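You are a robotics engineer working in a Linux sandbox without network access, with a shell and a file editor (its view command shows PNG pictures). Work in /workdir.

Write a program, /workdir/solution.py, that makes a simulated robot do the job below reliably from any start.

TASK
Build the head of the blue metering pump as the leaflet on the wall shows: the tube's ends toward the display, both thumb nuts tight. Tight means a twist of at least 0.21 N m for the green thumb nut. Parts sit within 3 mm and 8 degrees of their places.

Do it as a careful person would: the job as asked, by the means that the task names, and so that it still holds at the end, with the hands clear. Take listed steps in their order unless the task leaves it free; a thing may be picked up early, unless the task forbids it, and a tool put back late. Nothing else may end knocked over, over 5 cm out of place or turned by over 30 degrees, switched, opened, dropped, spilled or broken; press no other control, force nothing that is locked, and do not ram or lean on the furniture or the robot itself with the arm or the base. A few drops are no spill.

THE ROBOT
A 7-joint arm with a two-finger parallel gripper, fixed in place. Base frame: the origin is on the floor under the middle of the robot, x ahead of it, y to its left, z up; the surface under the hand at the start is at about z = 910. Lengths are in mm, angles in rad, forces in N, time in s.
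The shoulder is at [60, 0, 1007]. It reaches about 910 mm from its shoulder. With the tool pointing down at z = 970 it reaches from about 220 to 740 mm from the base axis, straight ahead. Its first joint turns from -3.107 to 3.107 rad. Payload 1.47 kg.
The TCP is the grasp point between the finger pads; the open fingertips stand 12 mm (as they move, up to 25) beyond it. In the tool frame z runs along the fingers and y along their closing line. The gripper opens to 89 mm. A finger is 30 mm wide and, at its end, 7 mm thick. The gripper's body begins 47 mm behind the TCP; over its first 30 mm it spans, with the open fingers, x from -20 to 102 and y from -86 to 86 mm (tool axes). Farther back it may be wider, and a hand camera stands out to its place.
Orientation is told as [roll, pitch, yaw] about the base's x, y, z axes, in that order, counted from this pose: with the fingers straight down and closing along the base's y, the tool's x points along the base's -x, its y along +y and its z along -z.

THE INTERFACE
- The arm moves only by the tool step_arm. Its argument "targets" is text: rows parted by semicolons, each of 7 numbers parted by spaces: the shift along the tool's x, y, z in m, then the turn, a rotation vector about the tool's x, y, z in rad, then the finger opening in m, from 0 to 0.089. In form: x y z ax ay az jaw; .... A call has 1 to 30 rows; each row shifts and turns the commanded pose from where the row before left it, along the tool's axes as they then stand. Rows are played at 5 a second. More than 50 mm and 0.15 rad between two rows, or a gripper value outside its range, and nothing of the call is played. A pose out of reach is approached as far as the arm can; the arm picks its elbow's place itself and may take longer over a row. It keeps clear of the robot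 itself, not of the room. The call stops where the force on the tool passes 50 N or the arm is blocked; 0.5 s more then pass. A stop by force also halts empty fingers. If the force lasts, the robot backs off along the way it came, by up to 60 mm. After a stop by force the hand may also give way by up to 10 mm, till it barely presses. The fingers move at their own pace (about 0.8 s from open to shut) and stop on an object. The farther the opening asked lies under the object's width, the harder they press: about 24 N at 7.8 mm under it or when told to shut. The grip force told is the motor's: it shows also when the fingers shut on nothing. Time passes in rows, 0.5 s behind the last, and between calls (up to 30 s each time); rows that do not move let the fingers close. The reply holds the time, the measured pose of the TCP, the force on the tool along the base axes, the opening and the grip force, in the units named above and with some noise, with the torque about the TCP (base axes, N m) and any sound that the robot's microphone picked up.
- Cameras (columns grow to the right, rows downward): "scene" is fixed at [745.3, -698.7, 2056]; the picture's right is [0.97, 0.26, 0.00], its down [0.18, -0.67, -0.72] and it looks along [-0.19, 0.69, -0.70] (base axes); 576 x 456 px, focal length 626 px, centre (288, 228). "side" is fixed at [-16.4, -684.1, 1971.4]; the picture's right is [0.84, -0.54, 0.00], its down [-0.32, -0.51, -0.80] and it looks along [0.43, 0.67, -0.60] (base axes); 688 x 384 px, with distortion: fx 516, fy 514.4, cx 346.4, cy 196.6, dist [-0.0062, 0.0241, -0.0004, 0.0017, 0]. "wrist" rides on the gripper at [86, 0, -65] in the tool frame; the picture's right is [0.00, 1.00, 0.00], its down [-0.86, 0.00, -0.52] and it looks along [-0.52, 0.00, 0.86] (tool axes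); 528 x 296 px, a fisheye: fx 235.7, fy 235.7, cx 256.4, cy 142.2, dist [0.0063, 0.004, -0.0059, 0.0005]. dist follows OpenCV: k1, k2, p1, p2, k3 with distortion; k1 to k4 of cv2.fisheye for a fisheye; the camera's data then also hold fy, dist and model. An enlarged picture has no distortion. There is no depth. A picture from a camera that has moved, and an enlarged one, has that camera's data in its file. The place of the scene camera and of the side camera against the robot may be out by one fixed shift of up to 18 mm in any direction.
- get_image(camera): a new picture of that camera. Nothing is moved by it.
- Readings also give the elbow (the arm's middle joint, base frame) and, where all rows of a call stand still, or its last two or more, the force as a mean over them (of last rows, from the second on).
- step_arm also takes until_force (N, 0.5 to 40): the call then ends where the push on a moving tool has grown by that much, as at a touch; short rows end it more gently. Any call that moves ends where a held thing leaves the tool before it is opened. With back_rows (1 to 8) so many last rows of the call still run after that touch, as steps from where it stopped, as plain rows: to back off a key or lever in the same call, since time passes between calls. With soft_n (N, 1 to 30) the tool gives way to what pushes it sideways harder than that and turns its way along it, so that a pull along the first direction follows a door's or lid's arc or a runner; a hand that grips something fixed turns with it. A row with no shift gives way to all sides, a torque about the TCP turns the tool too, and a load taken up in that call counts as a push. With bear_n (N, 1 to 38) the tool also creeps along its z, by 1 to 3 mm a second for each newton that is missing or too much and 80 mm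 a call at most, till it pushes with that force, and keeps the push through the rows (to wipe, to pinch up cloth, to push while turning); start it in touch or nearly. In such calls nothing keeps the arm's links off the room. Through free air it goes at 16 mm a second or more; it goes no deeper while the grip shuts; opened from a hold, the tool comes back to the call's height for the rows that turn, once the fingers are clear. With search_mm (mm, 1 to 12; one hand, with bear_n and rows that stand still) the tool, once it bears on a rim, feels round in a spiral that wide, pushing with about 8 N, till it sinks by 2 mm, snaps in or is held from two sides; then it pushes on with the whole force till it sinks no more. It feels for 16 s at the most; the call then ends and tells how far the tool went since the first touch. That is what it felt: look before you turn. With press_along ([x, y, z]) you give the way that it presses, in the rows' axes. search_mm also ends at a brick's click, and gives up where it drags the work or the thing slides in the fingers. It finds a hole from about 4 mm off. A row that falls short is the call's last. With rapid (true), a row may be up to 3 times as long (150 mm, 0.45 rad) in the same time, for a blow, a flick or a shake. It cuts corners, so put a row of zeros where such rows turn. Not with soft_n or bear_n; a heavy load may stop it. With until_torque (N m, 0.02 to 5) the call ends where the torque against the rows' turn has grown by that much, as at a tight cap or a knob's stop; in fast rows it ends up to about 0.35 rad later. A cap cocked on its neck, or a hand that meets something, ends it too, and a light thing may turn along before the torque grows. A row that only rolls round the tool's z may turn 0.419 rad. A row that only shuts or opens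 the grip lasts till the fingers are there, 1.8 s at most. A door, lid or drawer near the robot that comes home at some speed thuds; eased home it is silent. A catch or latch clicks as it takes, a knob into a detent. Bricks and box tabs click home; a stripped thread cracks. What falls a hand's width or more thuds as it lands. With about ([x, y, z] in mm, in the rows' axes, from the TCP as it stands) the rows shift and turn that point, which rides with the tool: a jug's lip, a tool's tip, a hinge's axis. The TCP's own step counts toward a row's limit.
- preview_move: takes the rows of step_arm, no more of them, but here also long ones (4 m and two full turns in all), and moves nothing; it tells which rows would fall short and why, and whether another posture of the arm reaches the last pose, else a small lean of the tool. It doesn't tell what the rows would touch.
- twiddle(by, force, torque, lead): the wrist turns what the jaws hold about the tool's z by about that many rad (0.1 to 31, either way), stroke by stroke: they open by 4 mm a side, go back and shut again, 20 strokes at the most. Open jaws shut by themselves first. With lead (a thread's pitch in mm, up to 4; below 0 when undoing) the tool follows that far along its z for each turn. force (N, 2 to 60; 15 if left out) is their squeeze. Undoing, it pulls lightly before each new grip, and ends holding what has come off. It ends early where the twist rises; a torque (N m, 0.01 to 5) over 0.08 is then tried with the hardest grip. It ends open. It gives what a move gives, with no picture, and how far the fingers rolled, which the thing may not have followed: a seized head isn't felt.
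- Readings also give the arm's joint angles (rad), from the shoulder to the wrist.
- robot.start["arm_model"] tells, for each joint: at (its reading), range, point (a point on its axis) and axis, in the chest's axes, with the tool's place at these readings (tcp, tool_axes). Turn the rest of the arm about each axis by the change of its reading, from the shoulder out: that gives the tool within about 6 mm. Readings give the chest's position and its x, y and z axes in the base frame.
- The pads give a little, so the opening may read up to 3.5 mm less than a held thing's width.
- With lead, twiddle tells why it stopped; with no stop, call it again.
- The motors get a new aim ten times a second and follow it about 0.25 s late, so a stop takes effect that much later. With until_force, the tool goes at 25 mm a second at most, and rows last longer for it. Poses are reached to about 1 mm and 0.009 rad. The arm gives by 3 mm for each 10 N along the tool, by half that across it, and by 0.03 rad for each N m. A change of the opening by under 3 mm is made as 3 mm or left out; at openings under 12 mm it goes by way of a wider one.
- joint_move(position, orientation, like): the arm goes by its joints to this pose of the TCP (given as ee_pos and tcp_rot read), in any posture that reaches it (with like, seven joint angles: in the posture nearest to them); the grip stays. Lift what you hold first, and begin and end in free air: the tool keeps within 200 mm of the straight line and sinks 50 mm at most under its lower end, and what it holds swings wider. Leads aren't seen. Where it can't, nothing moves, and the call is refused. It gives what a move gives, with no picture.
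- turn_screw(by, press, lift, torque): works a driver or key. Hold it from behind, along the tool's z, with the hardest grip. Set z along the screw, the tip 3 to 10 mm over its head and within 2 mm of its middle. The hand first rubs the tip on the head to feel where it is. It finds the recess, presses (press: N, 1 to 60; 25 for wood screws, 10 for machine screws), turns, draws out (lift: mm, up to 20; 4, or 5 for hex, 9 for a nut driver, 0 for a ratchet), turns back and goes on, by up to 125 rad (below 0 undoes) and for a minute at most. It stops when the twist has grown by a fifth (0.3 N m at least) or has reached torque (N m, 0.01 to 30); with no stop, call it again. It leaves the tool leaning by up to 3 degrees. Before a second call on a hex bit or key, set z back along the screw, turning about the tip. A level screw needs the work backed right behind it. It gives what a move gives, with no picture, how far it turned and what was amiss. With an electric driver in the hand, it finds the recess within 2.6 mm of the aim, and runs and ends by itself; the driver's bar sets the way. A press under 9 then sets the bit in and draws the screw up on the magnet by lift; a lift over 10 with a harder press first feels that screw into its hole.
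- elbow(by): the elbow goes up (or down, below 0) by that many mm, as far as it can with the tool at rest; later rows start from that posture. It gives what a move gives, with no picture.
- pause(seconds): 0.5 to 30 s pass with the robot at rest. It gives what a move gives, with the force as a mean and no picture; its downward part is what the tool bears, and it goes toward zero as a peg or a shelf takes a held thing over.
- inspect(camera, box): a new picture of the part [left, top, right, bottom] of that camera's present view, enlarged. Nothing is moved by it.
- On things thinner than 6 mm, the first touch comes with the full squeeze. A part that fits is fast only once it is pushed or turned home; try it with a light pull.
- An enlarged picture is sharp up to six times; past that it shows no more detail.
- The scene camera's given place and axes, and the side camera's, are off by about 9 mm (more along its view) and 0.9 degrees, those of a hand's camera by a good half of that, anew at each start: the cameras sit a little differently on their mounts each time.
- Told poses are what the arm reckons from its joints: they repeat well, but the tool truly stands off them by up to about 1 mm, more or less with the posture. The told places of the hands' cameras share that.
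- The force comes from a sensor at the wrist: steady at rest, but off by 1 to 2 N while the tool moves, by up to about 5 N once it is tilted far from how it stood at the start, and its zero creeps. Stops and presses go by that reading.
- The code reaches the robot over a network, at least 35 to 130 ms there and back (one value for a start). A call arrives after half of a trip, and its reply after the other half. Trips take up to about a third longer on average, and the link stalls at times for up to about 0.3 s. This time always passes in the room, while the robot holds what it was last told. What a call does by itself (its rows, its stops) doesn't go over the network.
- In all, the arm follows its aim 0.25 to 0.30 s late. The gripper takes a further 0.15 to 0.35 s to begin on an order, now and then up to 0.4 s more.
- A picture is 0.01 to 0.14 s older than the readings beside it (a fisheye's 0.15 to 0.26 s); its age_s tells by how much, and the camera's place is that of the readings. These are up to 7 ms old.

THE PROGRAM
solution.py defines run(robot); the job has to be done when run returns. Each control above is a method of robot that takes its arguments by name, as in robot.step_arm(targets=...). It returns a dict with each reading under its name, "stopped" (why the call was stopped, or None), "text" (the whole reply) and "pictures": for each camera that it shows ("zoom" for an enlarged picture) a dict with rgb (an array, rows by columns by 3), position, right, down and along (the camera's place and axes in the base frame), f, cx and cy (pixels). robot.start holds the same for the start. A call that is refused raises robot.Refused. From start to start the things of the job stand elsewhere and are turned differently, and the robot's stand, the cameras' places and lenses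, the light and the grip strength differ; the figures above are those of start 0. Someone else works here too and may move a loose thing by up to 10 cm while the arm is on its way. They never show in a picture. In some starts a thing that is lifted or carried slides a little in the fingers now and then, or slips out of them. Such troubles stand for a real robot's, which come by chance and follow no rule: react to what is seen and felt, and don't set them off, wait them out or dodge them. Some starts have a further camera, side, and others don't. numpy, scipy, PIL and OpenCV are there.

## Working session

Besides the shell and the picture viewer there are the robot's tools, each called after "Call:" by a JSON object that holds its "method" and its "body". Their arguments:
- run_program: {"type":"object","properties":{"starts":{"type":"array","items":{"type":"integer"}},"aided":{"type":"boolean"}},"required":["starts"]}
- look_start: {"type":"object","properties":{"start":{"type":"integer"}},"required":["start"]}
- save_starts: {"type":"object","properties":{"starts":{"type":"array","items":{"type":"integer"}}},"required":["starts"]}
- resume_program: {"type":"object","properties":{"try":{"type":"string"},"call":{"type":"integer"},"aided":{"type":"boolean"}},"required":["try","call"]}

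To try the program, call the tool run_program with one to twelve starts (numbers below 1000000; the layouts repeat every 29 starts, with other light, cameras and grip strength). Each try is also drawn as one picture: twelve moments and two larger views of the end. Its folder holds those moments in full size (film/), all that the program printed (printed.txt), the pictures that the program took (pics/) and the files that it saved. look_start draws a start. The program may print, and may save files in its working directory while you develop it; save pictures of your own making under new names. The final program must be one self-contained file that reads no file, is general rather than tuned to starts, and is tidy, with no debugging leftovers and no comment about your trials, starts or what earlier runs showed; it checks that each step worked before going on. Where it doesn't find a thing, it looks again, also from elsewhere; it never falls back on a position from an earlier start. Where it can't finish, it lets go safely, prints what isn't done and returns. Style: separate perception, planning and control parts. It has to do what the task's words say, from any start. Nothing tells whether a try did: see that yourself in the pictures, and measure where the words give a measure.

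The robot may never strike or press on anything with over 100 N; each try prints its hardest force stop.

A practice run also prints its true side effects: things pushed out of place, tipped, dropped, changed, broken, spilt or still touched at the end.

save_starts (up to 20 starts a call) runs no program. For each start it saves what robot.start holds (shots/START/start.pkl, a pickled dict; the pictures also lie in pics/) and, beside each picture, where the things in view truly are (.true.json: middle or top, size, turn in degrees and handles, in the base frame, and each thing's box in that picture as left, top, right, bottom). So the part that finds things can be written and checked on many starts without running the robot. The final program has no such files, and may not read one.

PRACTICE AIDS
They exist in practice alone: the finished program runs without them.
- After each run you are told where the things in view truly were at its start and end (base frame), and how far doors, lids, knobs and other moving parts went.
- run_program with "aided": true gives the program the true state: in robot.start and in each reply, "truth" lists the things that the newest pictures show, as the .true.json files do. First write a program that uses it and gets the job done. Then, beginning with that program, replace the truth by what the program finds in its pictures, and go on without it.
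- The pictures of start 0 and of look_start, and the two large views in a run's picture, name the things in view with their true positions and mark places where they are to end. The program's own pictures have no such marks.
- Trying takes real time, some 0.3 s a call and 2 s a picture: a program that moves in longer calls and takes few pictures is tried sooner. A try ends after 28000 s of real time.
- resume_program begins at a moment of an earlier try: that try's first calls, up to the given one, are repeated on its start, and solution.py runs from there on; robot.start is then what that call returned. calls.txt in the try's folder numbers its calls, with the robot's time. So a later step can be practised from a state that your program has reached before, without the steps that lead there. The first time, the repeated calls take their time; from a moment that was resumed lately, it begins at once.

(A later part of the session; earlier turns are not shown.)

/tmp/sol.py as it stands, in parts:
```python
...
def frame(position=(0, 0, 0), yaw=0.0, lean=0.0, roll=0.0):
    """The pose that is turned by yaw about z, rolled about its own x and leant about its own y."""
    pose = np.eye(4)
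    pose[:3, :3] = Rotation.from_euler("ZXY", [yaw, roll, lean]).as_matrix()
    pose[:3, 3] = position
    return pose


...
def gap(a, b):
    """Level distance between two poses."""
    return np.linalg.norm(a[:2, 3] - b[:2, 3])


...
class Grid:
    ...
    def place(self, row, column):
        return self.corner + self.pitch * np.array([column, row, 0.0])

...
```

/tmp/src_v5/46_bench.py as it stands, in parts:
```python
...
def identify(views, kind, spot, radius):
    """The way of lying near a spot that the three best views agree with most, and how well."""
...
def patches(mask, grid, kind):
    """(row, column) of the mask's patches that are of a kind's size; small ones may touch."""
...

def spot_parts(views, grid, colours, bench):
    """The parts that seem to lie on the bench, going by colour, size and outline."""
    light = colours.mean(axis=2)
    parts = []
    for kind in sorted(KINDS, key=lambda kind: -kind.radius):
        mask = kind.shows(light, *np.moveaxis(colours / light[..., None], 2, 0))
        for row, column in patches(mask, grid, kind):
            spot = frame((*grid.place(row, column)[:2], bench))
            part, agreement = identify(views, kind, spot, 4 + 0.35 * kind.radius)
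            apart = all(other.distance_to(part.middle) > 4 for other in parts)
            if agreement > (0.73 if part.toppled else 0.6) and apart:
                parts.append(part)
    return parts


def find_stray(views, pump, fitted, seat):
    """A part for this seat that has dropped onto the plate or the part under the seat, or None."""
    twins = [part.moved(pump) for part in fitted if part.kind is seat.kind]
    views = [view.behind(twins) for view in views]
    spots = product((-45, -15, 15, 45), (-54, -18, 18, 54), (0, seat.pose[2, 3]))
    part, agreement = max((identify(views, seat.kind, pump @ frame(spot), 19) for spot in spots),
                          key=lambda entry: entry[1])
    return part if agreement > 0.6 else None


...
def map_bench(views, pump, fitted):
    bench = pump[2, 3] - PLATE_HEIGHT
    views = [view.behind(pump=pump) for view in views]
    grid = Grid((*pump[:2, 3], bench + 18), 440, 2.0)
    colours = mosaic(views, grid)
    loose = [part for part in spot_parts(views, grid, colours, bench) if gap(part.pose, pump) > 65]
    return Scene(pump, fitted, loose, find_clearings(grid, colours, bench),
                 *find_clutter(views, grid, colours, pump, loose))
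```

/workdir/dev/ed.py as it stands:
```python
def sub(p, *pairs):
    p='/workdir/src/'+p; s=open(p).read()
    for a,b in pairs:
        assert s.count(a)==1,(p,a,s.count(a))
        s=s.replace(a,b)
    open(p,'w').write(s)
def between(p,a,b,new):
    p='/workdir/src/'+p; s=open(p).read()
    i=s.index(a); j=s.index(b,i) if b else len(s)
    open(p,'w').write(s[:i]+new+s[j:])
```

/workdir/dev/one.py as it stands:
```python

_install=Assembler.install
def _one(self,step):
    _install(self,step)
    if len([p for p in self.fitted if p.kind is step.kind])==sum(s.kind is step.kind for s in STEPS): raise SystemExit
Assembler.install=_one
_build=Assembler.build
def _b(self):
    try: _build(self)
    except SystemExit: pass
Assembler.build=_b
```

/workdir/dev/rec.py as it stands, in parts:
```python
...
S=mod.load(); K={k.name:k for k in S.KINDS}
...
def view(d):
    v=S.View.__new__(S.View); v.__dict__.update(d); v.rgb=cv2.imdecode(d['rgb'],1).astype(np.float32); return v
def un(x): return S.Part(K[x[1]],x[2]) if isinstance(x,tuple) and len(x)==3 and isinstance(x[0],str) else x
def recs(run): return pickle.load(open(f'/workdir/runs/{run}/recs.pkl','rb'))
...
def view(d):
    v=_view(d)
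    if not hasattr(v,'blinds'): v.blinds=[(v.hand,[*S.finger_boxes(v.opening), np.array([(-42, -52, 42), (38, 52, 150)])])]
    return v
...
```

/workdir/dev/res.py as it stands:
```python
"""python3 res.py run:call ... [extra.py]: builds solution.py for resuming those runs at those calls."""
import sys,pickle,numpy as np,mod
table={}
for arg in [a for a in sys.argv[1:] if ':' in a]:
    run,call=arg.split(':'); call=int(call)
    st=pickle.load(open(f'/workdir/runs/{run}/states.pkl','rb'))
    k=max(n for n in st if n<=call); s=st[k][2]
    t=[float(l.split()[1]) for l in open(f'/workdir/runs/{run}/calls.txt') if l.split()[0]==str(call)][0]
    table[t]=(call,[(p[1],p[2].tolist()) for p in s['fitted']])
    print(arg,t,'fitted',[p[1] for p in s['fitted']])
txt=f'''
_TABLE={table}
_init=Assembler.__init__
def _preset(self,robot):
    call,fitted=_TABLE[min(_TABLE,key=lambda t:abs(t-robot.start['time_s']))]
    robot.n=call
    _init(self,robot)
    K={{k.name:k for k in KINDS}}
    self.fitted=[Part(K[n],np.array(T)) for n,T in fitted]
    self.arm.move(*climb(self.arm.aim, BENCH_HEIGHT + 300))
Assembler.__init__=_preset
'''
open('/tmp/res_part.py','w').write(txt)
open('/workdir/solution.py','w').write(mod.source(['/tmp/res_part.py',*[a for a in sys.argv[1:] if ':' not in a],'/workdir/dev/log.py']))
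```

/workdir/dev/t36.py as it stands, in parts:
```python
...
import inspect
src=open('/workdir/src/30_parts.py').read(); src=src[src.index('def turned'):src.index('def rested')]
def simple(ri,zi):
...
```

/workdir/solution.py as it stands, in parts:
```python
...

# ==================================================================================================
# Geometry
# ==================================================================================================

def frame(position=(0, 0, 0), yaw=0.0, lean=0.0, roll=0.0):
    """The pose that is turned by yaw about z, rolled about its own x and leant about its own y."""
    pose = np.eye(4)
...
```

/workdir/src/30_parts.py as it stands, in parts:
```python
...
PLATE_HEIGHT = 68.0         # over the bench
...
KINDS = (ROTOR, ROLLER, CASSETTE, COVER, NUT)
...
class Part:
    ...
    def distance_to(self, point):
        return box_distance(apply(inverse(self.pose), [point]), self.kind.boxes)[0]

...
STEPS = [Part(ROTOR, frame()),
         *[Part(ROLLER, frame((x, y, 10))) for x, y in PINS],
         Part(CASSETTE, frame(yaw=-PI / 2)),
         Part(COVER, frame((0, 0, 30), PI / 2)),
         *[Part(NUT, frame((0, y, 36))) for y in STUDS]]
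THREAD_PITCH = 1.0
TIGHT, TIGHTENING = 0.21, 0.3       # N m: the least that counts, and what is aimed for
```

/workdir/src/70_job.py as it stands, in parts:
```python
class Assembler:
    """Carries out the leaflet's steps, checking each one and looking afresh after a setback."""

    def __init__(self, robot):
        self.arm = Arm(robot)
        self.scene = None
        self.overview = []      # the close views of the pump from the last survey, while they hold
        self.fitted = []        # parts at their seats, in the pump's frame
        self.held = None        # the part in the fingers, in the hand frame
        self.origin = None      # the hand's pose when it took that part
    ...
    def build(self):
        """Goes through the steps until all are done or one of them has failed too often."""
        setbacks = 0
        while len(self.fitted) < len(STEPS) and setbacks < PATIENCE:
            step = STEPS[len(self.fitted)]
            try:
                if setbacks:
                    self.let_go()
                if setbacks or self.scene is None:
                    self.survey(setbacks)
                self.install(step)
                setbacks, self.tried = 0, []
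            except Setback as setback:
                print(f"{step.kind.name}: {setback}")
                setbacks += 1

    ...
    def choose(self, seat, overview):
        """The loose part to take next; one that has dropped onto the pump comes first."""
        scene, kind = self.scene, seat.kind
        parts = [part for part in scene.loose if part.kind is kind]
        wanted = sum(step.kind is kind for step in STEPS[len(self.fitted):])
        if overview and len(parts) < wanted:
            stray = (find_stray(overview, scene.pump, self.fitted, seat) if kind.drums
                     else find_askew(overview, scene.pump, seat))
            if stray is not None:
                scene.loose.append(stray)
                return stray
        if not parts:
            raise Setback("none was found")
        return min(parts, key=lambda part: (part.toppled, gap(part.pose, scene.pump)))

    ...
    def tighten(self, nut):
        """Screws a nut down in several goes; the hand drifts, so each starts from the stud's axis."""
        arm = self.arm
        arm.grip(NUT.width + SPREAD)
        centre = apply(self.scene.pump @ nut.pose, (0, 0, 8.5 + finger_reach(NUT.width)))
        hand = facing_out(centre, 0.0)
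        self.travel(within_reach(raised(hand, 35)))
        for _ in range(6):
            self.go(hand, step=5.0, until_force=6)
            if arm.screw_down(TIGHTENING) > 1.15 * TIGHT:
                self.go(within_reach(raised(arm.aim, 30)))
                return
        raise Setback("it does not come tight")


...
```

View /tmp/a.png

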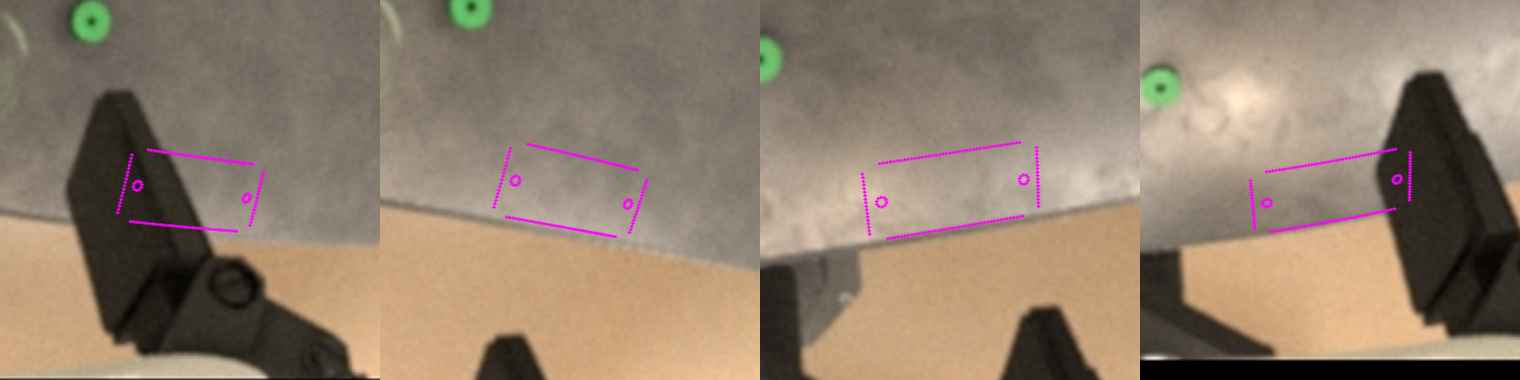

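```bash
cd /workdir/dev; cat > /tmp/p.py <<'E'
from ed import *
between('46_bench.py','def spot_parts','def find_stray','''def spot_parts(views, grid, colours, pump, fitted):
    """The parts that lie on the bench, by colour, size and outline; the surest of too many."""
    light, bench = colours.mean(axis=2), pump[2, 3] - PLATE_HEIGHT
    parts = []
    for kind in sorted(KINDS, key=lambda kind: -kind.radius):
        mask = kind.shows(light, *np.moveaxis(colours / light[..., None], 2, 0))
        spots = [frame((*grid.place(*cell)[:2], bench)) for cell in patches(mask, grid, kind)]
        sights = [identify(views, kind, spot, 4 + 0.35 * kind.radius) for spot in spots]
        for part, agreement in sorted(sights, key=lambda sight: -sight[1]):
            sure = agreement > (0.73 if part.toppled else 0.6)
            apart = all(other.distance_to(part.middle) > 4 for other in parts)
            if sure and apart and gap(part.pose, pump) > 65 and missing(kind, fitted + parts):
                parts.append(part)
    return parts


''')
sub('46_bench.py',('''    loose = [part for part in spot_parts(views, grid, colours, bench) if gap(part.pose, pump) > 65]
''','''    loose = spot_parts(views, grid, colours, pump, fitted)
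'''))
sub('30_parts.py',('''TIGHT, TIGHTENING = 0.21, 0.3       # N m: the least that counts, and what is aimed for
''','''TIGHT, TIGHTENING = 0.21, 0.3       # N m: the least that counts, and what is aimed for


def missing(kind, parts):
    """Whether the steps take more of this kind than there are among the parts."""
    return sum(part.kind is kind for part in parts) < sum(step.kind is kind for step in STEPS)
'''))
sub('70_job.py',('''        wanted = sum(step.kind is kind for step in STEPS[len(self.fitted):])
        if overview and len(parts) < wanted:
''','''        if overview and missing(kind, self.fitted + parts):
'''),('''        """Screws a nut down in several goes; the hand drifts, so each starts from the stud's axis."""
''','''        """Screws a nut down in several goes; as the hand drifts, it is centred anew for each."""
'''))
E
PYTHONPATH=. python3 /tmp/p.py; awk 'length>100{print FILENAME": "FNR": "length}' ../src/*.py; cat > t39.py <<'E'
from rec import *
import re
for run in sys.argv[1:]:
  log={int(m[1]):m[2] for m in re.finditer(r'#(\d+) map_bench: pump \[.*?\] (.*)',open(f'/workdir/runs/{run}/log.txt').read())}
  for r in recs(run):
    if r[1]=='survey':
        vs=[view(d) for d in r[2]]; sc=S.map_bench(vs,r[3],[un(p) for p in r[4]])
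        old=sorted(re.findall(r'(\w{3})\[',log[r[0]])); new=sorted(p.kind.name[:3] for p in sc.loose)
        print(run,r[0],'same' if old==new else (old,new),flush=True)
E
(python3 t39.py 045_start47 045_start44 045_start45 045_start46 045_start61 045_start62 > /tmp/o1 & python3 t39.py 045_start63 045_start64 045_start65 045_start66 045_start67 045_start68 > /tmp/o2; wait); cat /tmp/o1 /tmp/o2 | grep -vc same; grep -hv same /tmp/o1 /tmp/o2; cat /tmp/o1 /tmp/o2 | wc -l
```

```text
1
045_start47 100 (['cas', 'cov', 'cov', 'rol', 'rol', 'rol', 'rol', 'thu', 'thu'], ['cas', 'cov', 'rol', 'rol', 'rol', 'rol', 'thu', 'thu'])
27
```

```bash
cd /workdir; grep -v "^  " runs/031_start5/log.txt | cut -c1-150 | tail -30; grep map_bench runs/031_start5/log.txt | cut -c1-250 | tail -5; grep -n "#229\|#22[0-9] t" runs/032_start37/log.txt | cut -c1-250
```

```text
#1 t=0 survey  at [410.5 37.3 1211.6 y-0 l-0]
#45 t=72.9 set_down  at [539.0 117.9 940.7 y150 l-32]
setback it slipped out of the fingers
#46 t=77.9 let_go  at [471.3 112.1 978.0 y-101 l36]
#54 t=96.5 set_down  at [376.6 122.6 940.5 y180 l-32]
#57 t=106.7 let_go  at [377.9 106.1 939.8 y-60 l43]
#66 t=125.8 set_down  at [426.3 52.9 940.7 y-180 l-31]
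setback it slipped out of the fingers
#67 t=127.6 let_go  at [436.6 53.0 978.9 y170 l-19]
#68 t=130.1 survey  at [436.6 53.0 1209.7 y170 l-19]
STATE [('thu', 180), ('thu', 90)] 9
#111 t=203.8 set_down  at [375.6 109.6 937.4 y119 l3]
#115 t=216.6 let_go  at [455.2 105.2 936.1 y-30 l3]
#116 t=219.3 survey  at [455.9 105.2 1209.9 y-30 l3]
STATE [('thu', 0), ('thu', 90)] 9
#161 t=300.1 set_down  at [470.8 97.0 937.5 y151 l3]
#165 t=312.1 let_go  at [460.9 102.0 937.7 y-30 l3]
#166 t=314.8 survey  at [460.5 101.6 1209.9 y-30 l3]
STATE [('thu', 0), ('thu', 90)] 9
#209 t=387.4 set_down  at [482.3 92.4 941.0 y150 l-31]
#212 t=397.6 let_go  at [467.3 91.0 940.6 y-90 l43]
#213 t=400.2 survey  at [467.5 92.4 1210.2 y-90 l43]
STATE [('thu', 180), ('thu', 0)] 9
setback the hand was stopped on its way
#253 t=468.5 let_go  at [530.3 167.4 982.2 y-90 l43]
#254 t=471.0 survey  at [529.1 171.3 1210.5 y-90 l43]
STATE [('thu', 0), ('thu', 0)] 9
  #103 map_bench: pump [514.6 269.8 977.7 y-0 l-0] rot[323.6 462.2 923.7 y23 l0]; rol[393.7 355.3 918.7 y0 l0]; rol[390.5 260.8 918.7 y0 l-0]; rol[333.9 224.8 918.7 y-0 l-0]; rol[403.0 46.8 918.7 y0 l0]; cas[468.8 467.5 924.8 y33 l-0]; cov[610.3 443.
  #151 map_bench: pump [514.8 269.7 977.7 y-0 l-0] rot[323.7 462.0 923.7 y23 l0]; rol[393.7 355.0 918.7 y-0 l-0]; rol[390.3 260.7 918.8 y-0 l-0]; rol[333.7 224.9 918.7 y-0 l0]; rol[403.4 46.7 918.7 y-0 l-0]; cas[469.0 467.3 924.8 y33 l-0]; cov[610.5 
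  #201 map_bench: pump [514.7 269.8 977.6 y-0 l-0] rot[323.8 462.1 923.6 y23 l0]; rol[393.8 355.0 918.6 y-0 l0]; rol[390.5 260.7 918.6 y-0 l0]; rol[334.0 224.9 918.6 y0 l-0]; rol[403.2 46.6 918.6 y-0 l-0]; cas[468.9 467.2 924.8 y33 l-0]; cov[610.1 44
  #248 map_bench: pump [514.6 269.7 977.9 y-0 l-0] rot[323.4 461.8 923.8 y23 l-0]; rol[393.3 354.7 918.9 y0 l-0]; rol[390.5 260.6 918.9 y0 l-0]; rol[333.8 224.6 918.8 y0 l-0]; rol[403.5 46.7 918.8 y-0 l-0]; cas[468.4 467.0 925.0 y34 l-0]; cov[610.3 4
  #289 map_bench: pump [514.7 269.8 978.0 y0 l-0] rot[323.7 462.1 924.0 y23 l0]; rol[393.9 355.1 919.0 y-0 l-0]; rol[390.5 261.1 919.0 y0 l0]; rol[333.9 225.0 919.0 y-0 l0]; rol[403.5 46.6 919.0 y-0 l0]; cas[468.6 467.0 925.1 y33 l-0]; cov[610.2 443.
59:#220 t=366.2 install roller at [514.8 191.6 1082.4 y-90 l0]
63:#227 t=380.4 insert roller at [546.0 -40.1 943.2 y150 l-0]
64:  #228 t=385.1 step  STOP=stopped in row 20: the held thing left the tool  [492.3, 170.4, 1052.0] w=8.0 F=[-1.1, -0.7, 0.3]
66:#228 t=385.1 let_go  at [492.3 170.4 1052.0 y-120 l-0]
67:#229 t=387.1 survey  at [491.7 170.2 1209.2 y-120 l-0]
```

```bash
cd /workdir/dev; python3 res.py 045_start44:179 045_start66:189 032_start37:229 /workdir/dev/one.py
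```

```text
045_start44:179 307.3 fitted ['rotor', 'roller', 'roller', 'roller', 'roller', 'cassette', 'cover']
045_start66:189 286.8 fitted ['rotor', 'roller', 'roller', 'roller']
032_start37:229 387.1 fitted ['rotor', 'roller', 'roller']
```

Call:
{"method": "resume_program", "body": {"try": "045_start44", "call": 179}}

```text
start 44: the program ran to its end; ended at 730 s after 82 calls; force stops 0; side effects: none; picture: runs/046_start44/film.png
truly, at the start (base frame, mm): yellow pump rotor middle [178.0, 402.0, 924.0], turned 104.0 degrees; pump roller middle [261.0, 290.0, 919.0], turned 178.0 degrees; pump roller middle [374.0, 362.0, 919.0], turned 9.0 degrees; pump roller middle [292.0, 369.0, 919.0], turned -93.0 degrees; pump roller middle [458.0, 411.0, 919.0], turned 28.0 degrees; red tube cassette middle [130.0, 548.0, 925.0], turned 21.0 degrees; clear pump cover middle [389.0, 663.0, 931.0], turned -44.0 degrees; green thumb nut middle [412.0, 292.0, 918.0], turned 0.0 degrees; green thumb nut middle [413.0, 390.0, 918.0], turned -157.0 degrees; metering pump middle [350.0, 520.0, 971.0], turned -45.0 degrees
truly, at the end (base frame, mm): yellow pump rotor middle [350.0, 520.0, 992.0], turned 135.0 degrees; pump roller middle [366.0, 504.0, 997.0], turned -167.0 degrees; pump roller middle [334.0, 535.0, 997.0], turned 60.0 degrees; pump roller middle [334.0, 504.0, 997.0], turned -109.0 degrees; pump roller middle [366.0, 535.0, 997.0], turned 13.0 degrees; red tube cassette middle [351.0, 520.0, 993.0], turned -45.0 degrees; clear pump cover middle [350.0, 521.0, 1011.0], turned -45.0 degrees; green thumb nut middle [312.0, 557.0, 1022.0], turned -5.0 degrees; green thumb nut middle [387.0, 482.0, 1022.0], turned -159.0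 degrees; metering pump middle [350.0, 520.0, 971.0], turned -45.0 degrees; cover rest middle [390.0, 663.0, 919.0], turned -44.0 degrees; medium measuring cylinder middle [544.0, 658.0, 1010.0], turned -45.0 degrees; kitchen scale tare button middle [388.0, 763.0, 929.0], slid to -0.0 (shut 0.0, open 2.0)
truly, parts that move: kitchen scale tare button slides from 0 (shut) to 2 (open) mm: -0 at the start, -0 to -0 on the way, -0 at the end; top wide drawer slides from 0 (shut) to 420 (open) mm: 0 at the start, 0 to 0 on the way, 0 at the end; middle wide drawer slides from 0 (shut) to 420 (open) mm: 0 at the start, 0 to 0 on the way, 0 at the end
The pump head is built.
```

Call:
{"method": "resume_program", "body": {"try": "045_start66", "call": 189}}

```text
start 66: the program ran to its end; ended at 443 s after 103 calls; force stops 0; side effects: none; picture: runs/047_start66/film.png
truly, at the start (base frame, mm): yellow pump rotor middle [333.0, 249.0, 924.0], turned 72.0 degrees; pump roller middle [330.0, 136.0, 919.0], turned -150.0 degrees; pump roller middle [460.0, 53.0, 919.0], turned -143.0 degrees; pump roller middle [351.0, 178.0, 919.0], turned 173.0 degrees; pump roller middle [548.0, 18.0, 919.0], turned -65.0 degrees; red tube cassette middle [473.0, 427.0, 925.0], turned 10.0 degrees; clear pump cover middle [614.0, 354.0, 931.0], turned -108.0 degrees; green thumb nut middle [611.0, -8.0, 918.0], turned 45.0 degrees; green thumb nut middle [392.0, 116.0, 918.0], turned -168.0 degrees; metering pump middle [515.0, 170.0, 971.0], turned -90.0 degrees
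truly, at the end (base frame, mm): yellow pump rotor middle [515.0, 170.0, 992.0], turned 91.0 degrees; pump roller middle [493.0, 170.0, 997.0], turned -150.0 degrees; pump roller middle [515.0, 148.0, 997.0], turned 108.0 degrees; pump roller middle [515.0, 191.0, 997.0], turned 167.0 degrees; pump roller middle [537.0, 170.0, 997.0], turned -68.0 degrees; red tube cassette middle [473.0, 427.0, 925.0], turned 10.0 degrees; clear pump cover middle [614.0, 354.0, 931.0], turned -108.0 degrees; green thumb nut middle [611.0, -8.0, 918.0], turned 45.0 degrees; green thumb nut middle [392.0, 116.0, 918.0], turned -168.0 degrees; metering pump middle [515.0, 170.0, 971.0], turned -90.0 degrees; medium measuring cylinder middle [750.0, 130.0, 1010.0], turned -90.0 degrees; cover rest middle [614.0, 354.0, 919.0], turned -108.0 degrees; kitchen scale tare button middle [714.0, 315.0, 929.0], slid to -0.0 (shut 0.0, open 2.0); dirty beaker middle [580.0, -140.0, 946.0], turned -30.0 degrees; reagent bottle cap middle [900.0, 110.0, 1040.0], turned -98.0 degrees; leaflet middle [945.0, 285.0, 1285.0], turned -90.0 degrees
truly, parts that move: kitchen scale tare button slides from 0 (shut) to 2 (open) mm: -0 at the start, -0 to -0 on the way, -0 at the end; top wide drawer slides from 0 (shut) to 420 (open) mm: 0 at the start, 0 to 0 on the way, 0 at the end; middle wide drawer slides from 0 (shut) to 420 (open) mm: 0 at the start, 0 to 0 on the way, 0 at the end
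roller: it had toppled, so it was turned first | Not done: cassette, cover, thumb nut, thumb nut.
```

Call:
{"method": "resume_program", "body": {"try": "032_start37", "call": 229}}

```text
start 37: the program ran to its end; ended at 768 s after 218 calls; force stops 0; side effects: none; picture: runs/048_start37/film.png
truly, at the start (base frame, mm): yellow pump rotor middle [333.0, 249.0, 924.0], turned 72.0 degrees; pump roller middle [330.0, 136.0, 919.0], turned -150.0 degrees; pump roller middle [460.0, 52.0, 919.0], turned -143.0 degrees; pump roller middle [351.0, 178.0, 919.0], turned 173.0 degrees; pump roller middle [548.0, 18.0, 919.0], turned -65.0 degrees; red tube cassette middle [473.0, 427.0, 925.0], turned 10.0 degrees; clear pump cover middle [614.0, 354.0, 931.0], turned -108.0 degrees; green thumb nut middle [611.0, -8.0, 918.0], turned 45.0 degrees; green thumb nut middle [392.0, 116.0, 918.0], turned -168.0 degrees
truly, at the end (base frame, mm): yellow pump rotor middle [515.0, 170.0, 992.0], turned 89.0 degrees; pump roller middle [515.0, 192.0, 997.0], turned -90.0 degrees; pump roller middle [515.0, 148.0, 997.0], turned 108.0 degrees; pump roller middle [537.0, 170.0, 997.0], turned 169.0 degrees; pump roller middle [493.0, 170.0, 997.0], turned -75.0 degrees; red tube cassette middle [473.0, 427.0, 925.0], turned 10.0 degrees; clear pump cover middle [614.0, 354.0, 931.0], turned -108.0 degrees; green thumb nut middle [611.0, -8.0, 918.0], turned 45.0 degrees; green thumb nut middle [392.0, 116.0, 918.0], turned -168.0 degrees; metering pump middle [515.0, 170.0, 971.0], turned -90.0 degrees; medium measuring cylinder middle [750.0, 130.0, 1010.0], turned -90.0 degrees; cover rest middle [614.0, 354.0, 919.0], turned -108.0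 degrees; kitchen scale tare button middle [714.0, 315.0, 929.0], slid to -0.0 (shut 0.0, open 2.0); dirty beaker middle [580.0, -140.0, 946.0], turned -30.0 degrees; reagent bottle cap middle [900.0, 110.0, 1040.0], turned -98.0 degrees; leaflet middle [945.0, 285.0, 1285.0], turned -90.0 degrees
truly, parts that move: kitchen scale tare button slides from 0 (shut) to 2 (open) mm: -0 at the start, -0 to -0 on the way, -0 at the end; top wide drawer slides from 0 (shut) to 420 (open) mm: 0 at the start, 0 to 0 on the way, 0 at the end; middle wide drawer slides from 0 (shut) to 420 (open) mm: 0 at the start, 0 to 0 on the way, 0 at the end
roller: it had toppled, so it was turned first | roller: it had toppled, so it was turned first | roller: it had toppled, so it was turned first | Not done: cassette, cover, thumb nut, thumb nut.
```

```bash
cd /workdir; grep "twid\|tighten" runs/046_start44/log.txt | cut -c1-200; echo; cut -c1-260 runs/048_start37/log.txt | grep -v "calibrate\|fit:" | sed 's/cov\[[^]]*\]; //; s/cas\[[^]]*\]; //; s/thu\[[^]]*\]; //g'; grep map_bench runs/048_start37/log.txt | grep -o "rol.*"
```

```text
#217 t=348.1 tighten thumb nut at [341.9 502.4 1118.7 y-10 l-0]
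  #221 t=433.8 twid  STOP=None  [387.3, 483.3, 1045.3] w=41.3 F=[-0.2, -0.5, 0.4] fingers rolled: 18.326
  #224 t=504.8 twid  STOP=None  [387.9, 483.3, 1045.1] w=41.3 F=[-0.6, -0.5, 0.5] fingers rolled: 18.5
  #227 t=526.5 twid  STOP=the twist at the wrist rose to the torque asked for  [386.8, 483.4, 1047.3] w=42.5 F=[-0.4, -0.5, 0.5] fingers rolled: 1.1
#247 t=560.4 tighten thumb nut at [312.6 558.1 1079.3 y-120 l0]
  #251 t=631.6 twid  STOP=None  [312.4, 558.3, 1044.0] w=41.3 F=[-0.6, -0.4, 0.3] fingers rolled: 18.5
  #254 t=702.0 twid  STOP=None  [312.6, 558.6, 1042.4] w=41.7 F=[-0.6, -0.4, 0.2] fingers rolled: 18.5
  #257 t=725.5 twid  STOP=the twist at the wrist rose to the torque asked for  [312.3, 557.9, 1047.2] w=41.7 F=[-0.5, -0.3, 0.2] fingers rolled: 1.187

#231 t=388.6 survey  at [492.1 170.6 1210.4 y-120 l-0]
  #267 map_bench: pump [514.8 169.7 977.2 y-0 l-0] rol[494.0 2.1 918.8 y61 l90]; rol[483.0 -15.4 918.8 y80 l90]
#267 t=425.0 install roller at [489.2 154.0 1124.8 y-52 l0]
  #268 plan_righting: hand=[499.1 11.5 936.7 y-119 l3] wind=1.05 room=10.8 land=[404.8 -41.0 936.8 y90 l3] wind=-1.45 room=15.0
  #270 identify: roller off=[-4.39 -8.04] at [493.79   2.05 918.7 ] tilt=90 agree=0.86
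  #273 refine: roller off=[ 0.08  0.41 -0.18] agree=0.88
#274 t=457.2 set_down  at [499.3 11.9 936.9 y-118 l3]
roller: it had toppled, so it was turned first
#278 t=469.8 let_go  at [405.1 -40.6 937.5 y90 l3]
#279 t=472.4 survey  at [405.8 -40.6 1209.8 y90 l3]
  #280 t=473.6 elbo  STOP=None  [405.9, -40.7, 1209.7] w=30.4 F=[-0.8, -0.7, 0.2]
  #315 map_bench: pump [514.7 169.7 977.1 y-0 l-0] rol[482.6 -15.7 918.7 y80 l90]; rol[405.0 -27.7 918.7 y90 l90]
#315 t=511.4 install roller at [491.1 160.9 1122.7 y-51 l0]
  #316 plan_righting: hand=[480.7 -26.8 940.0 y80 l-32] wind=-1.68 room=15.0 land=[404.7 12.1 939.3 y-90 l43] wind=1.54 room=15.0
  #319 identify: roller off=[ -1.43 -10.09] at [482.54 -16.91 918.58] tilt=90 agree=1.00
  #322 refine: roller off=[ 0.04  0.13 -0.1 ] agree=0.70
#323 t=546.4 set_down  at [480.9 -28.4 940.1 y82 l-31]
roller: it had toppled, so it was turned first
#327 t=562.8 let_go  at [404.3 11.6 939.0 y-90 l43]
#328 t=565.4 survey  at [405.1 12.3 1209.8 y-90 l43]
  #363 map_bench: pump [514.7 169.6 977.0 y-0 l-0] rol[404.7 29.5 918.1 y-0 l-0]; rol[404.9 -29.1 918.6 y-2 l90]
#363 t=602.4 install roller at [491.9 161.5 1123.4 y-51 l0]
  #364 plan_transfer: hand=[404.7 29.5 942.4 y120 l0] roll=-0.00 wind=-1.13 head=400 room=15.0 seat=[492.7 169.6 1020.3 y120 l0]
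  #367 identify: roller off=[-0.09 -0.54] at [404.64  28.97 918.09] tilt=0 agree=1.00
  #370 refine: roller off=[-0.3   0.23 -0.1 ] agree=0.82
#371 t=635.5 insert roller at [404.6 29.1 941.5 y120 l0]
  #374 find_in_hand: roller change=[-0.07  0.17 -0.16] [ 0.01 -0.12  0.  ] agree=0.85
  #381 refine: roller off=[ 0.34  0.12 -0.05] agree=0.96
#381 t=651.1 install roller at [492.6 170.1 1082.2 y120 l0]
  #382 plan_righting: hand=[416.2 -29.6 940.0 y178 l-32] wind=0.04 room=15.0 land=[485.9 -15.6 939.3 y-120 l43] wind=1.08 room=15.0
  #384 identify: roller off=[ 0.83 -8.03] at [405.7  -28.18 918.52] tilt=90 agree=0.79
  #384 plan_righting: hand=[405.6 -14.9 939.2 y90 l43] wind=-1.52 room=15.0 land=[422.1 -28.2 940.0 y180 l-32] wind=0.08 room=15.0
  #386 identify: roller off=[-0.7  -9.49] at [404.94 -28.67 918.67] tilt=90 agree=1.00
  #389 refine: roller off=[ 0.05  0.05 -0.  ] agree=0.93
#390 t=673.7 set_down  at [404.7 -15.2 939.4 y91 l43]
roller: it had toppled, so it was turned first
#393 t=683.7 let_go  at [422.0 -28.5 940.2 y180 l-32]
#394 t=686.3 survey  at [422.5 -28.2 1210.5 y180 l-32]
  #429 map_bench: pump [514.6 169.8 977.1 y-0 l-0] rol[409.5 -28.3 918.1 y-0 l0]
#429 t=722.9 install roller at [490.7 160.3 1121.9 y-51 l0]
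  #430 plan_transfer: hand=[409.5 -28.3 942.4 y-90 l-0] roll=-0.00 wind=1.65 head=398 room=15.0 seat=[514.6 147.8 1020.4 y-90 l-0]
  #432 identify: roller off=[-0.21 -0.52] at [409.3  -28.83 918.18] tilt=0 agree=1.00
  #435 refine: roller off=[ 0.07 -0.09 -0.17] agree=0.86
#436 t=750.1 insert roller at [410.0 -28.5 942.2 y-90 l-0]
  #439 find_in_hand: roller change=[-0.11 -0.03 -0.07] [-0.   -0.16 -0.  ] agree=0.85
  #446 refine: roller off=[-0.35  0.5  -0.11] agree=0.91
#446 t=765.6 let_go  at [514.6 148.5 1082.7 y-89 l0]
Not done: cassette, cover, thumb nut, thumb nut.
rol[494.0 2.1 918.8 y61 l90]; rol[483.0 -15.4 918.8 y80 l90]
rol[482.6 -15.7 918.7 y80 l90]; rol[405.0 -27.7 918.7 y90 l90]
rol[404.7 29.5 918.1 y-0 l-0]; rol[404.9 -29.1 918.6 y-2 l90]
rol[409.5 -28.3 918.1 y-0 l0]
```

```bash
cd /workdir/dev; cat > /tmp/p.py <<'E'
from ed import *
sub('70_job.py',('(0, 0, 8.5 + finger_reach','(0, 0, 9.5 + finger_reach'),
('''class Assembler:
''','''# ==================================================================================================
# The job
# ==================================================================================================

class Assembler:
'''),
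('''            except Setback as setback:
                print(f"{step.kind.name}: {setback}")
''','''            except (Setback, ValueError, cv2.error) as setback:     # also pictures that defy a fit
                print(f"{step.kind.name}: {setback}")
'''))
E
PYTHONPATH=. python3 /tmp/p.py; cd ..; python3 dev/mod.py; awk 'length>100{print FILENAME": "FNR": "length}' solution.py; python3 -c "import solution"; grep -n -B4 "^# The job" solution.py; wc -l solution.py; rm -rf /tmp/src_v6; cp -r src /tmp/src_v6
```

```text
1367-        return View(picture, self.mount, self.pose, self.width)
1368-
1369-
1370-# ==================================================================================================
1371:# The job
1646 solution.py
```

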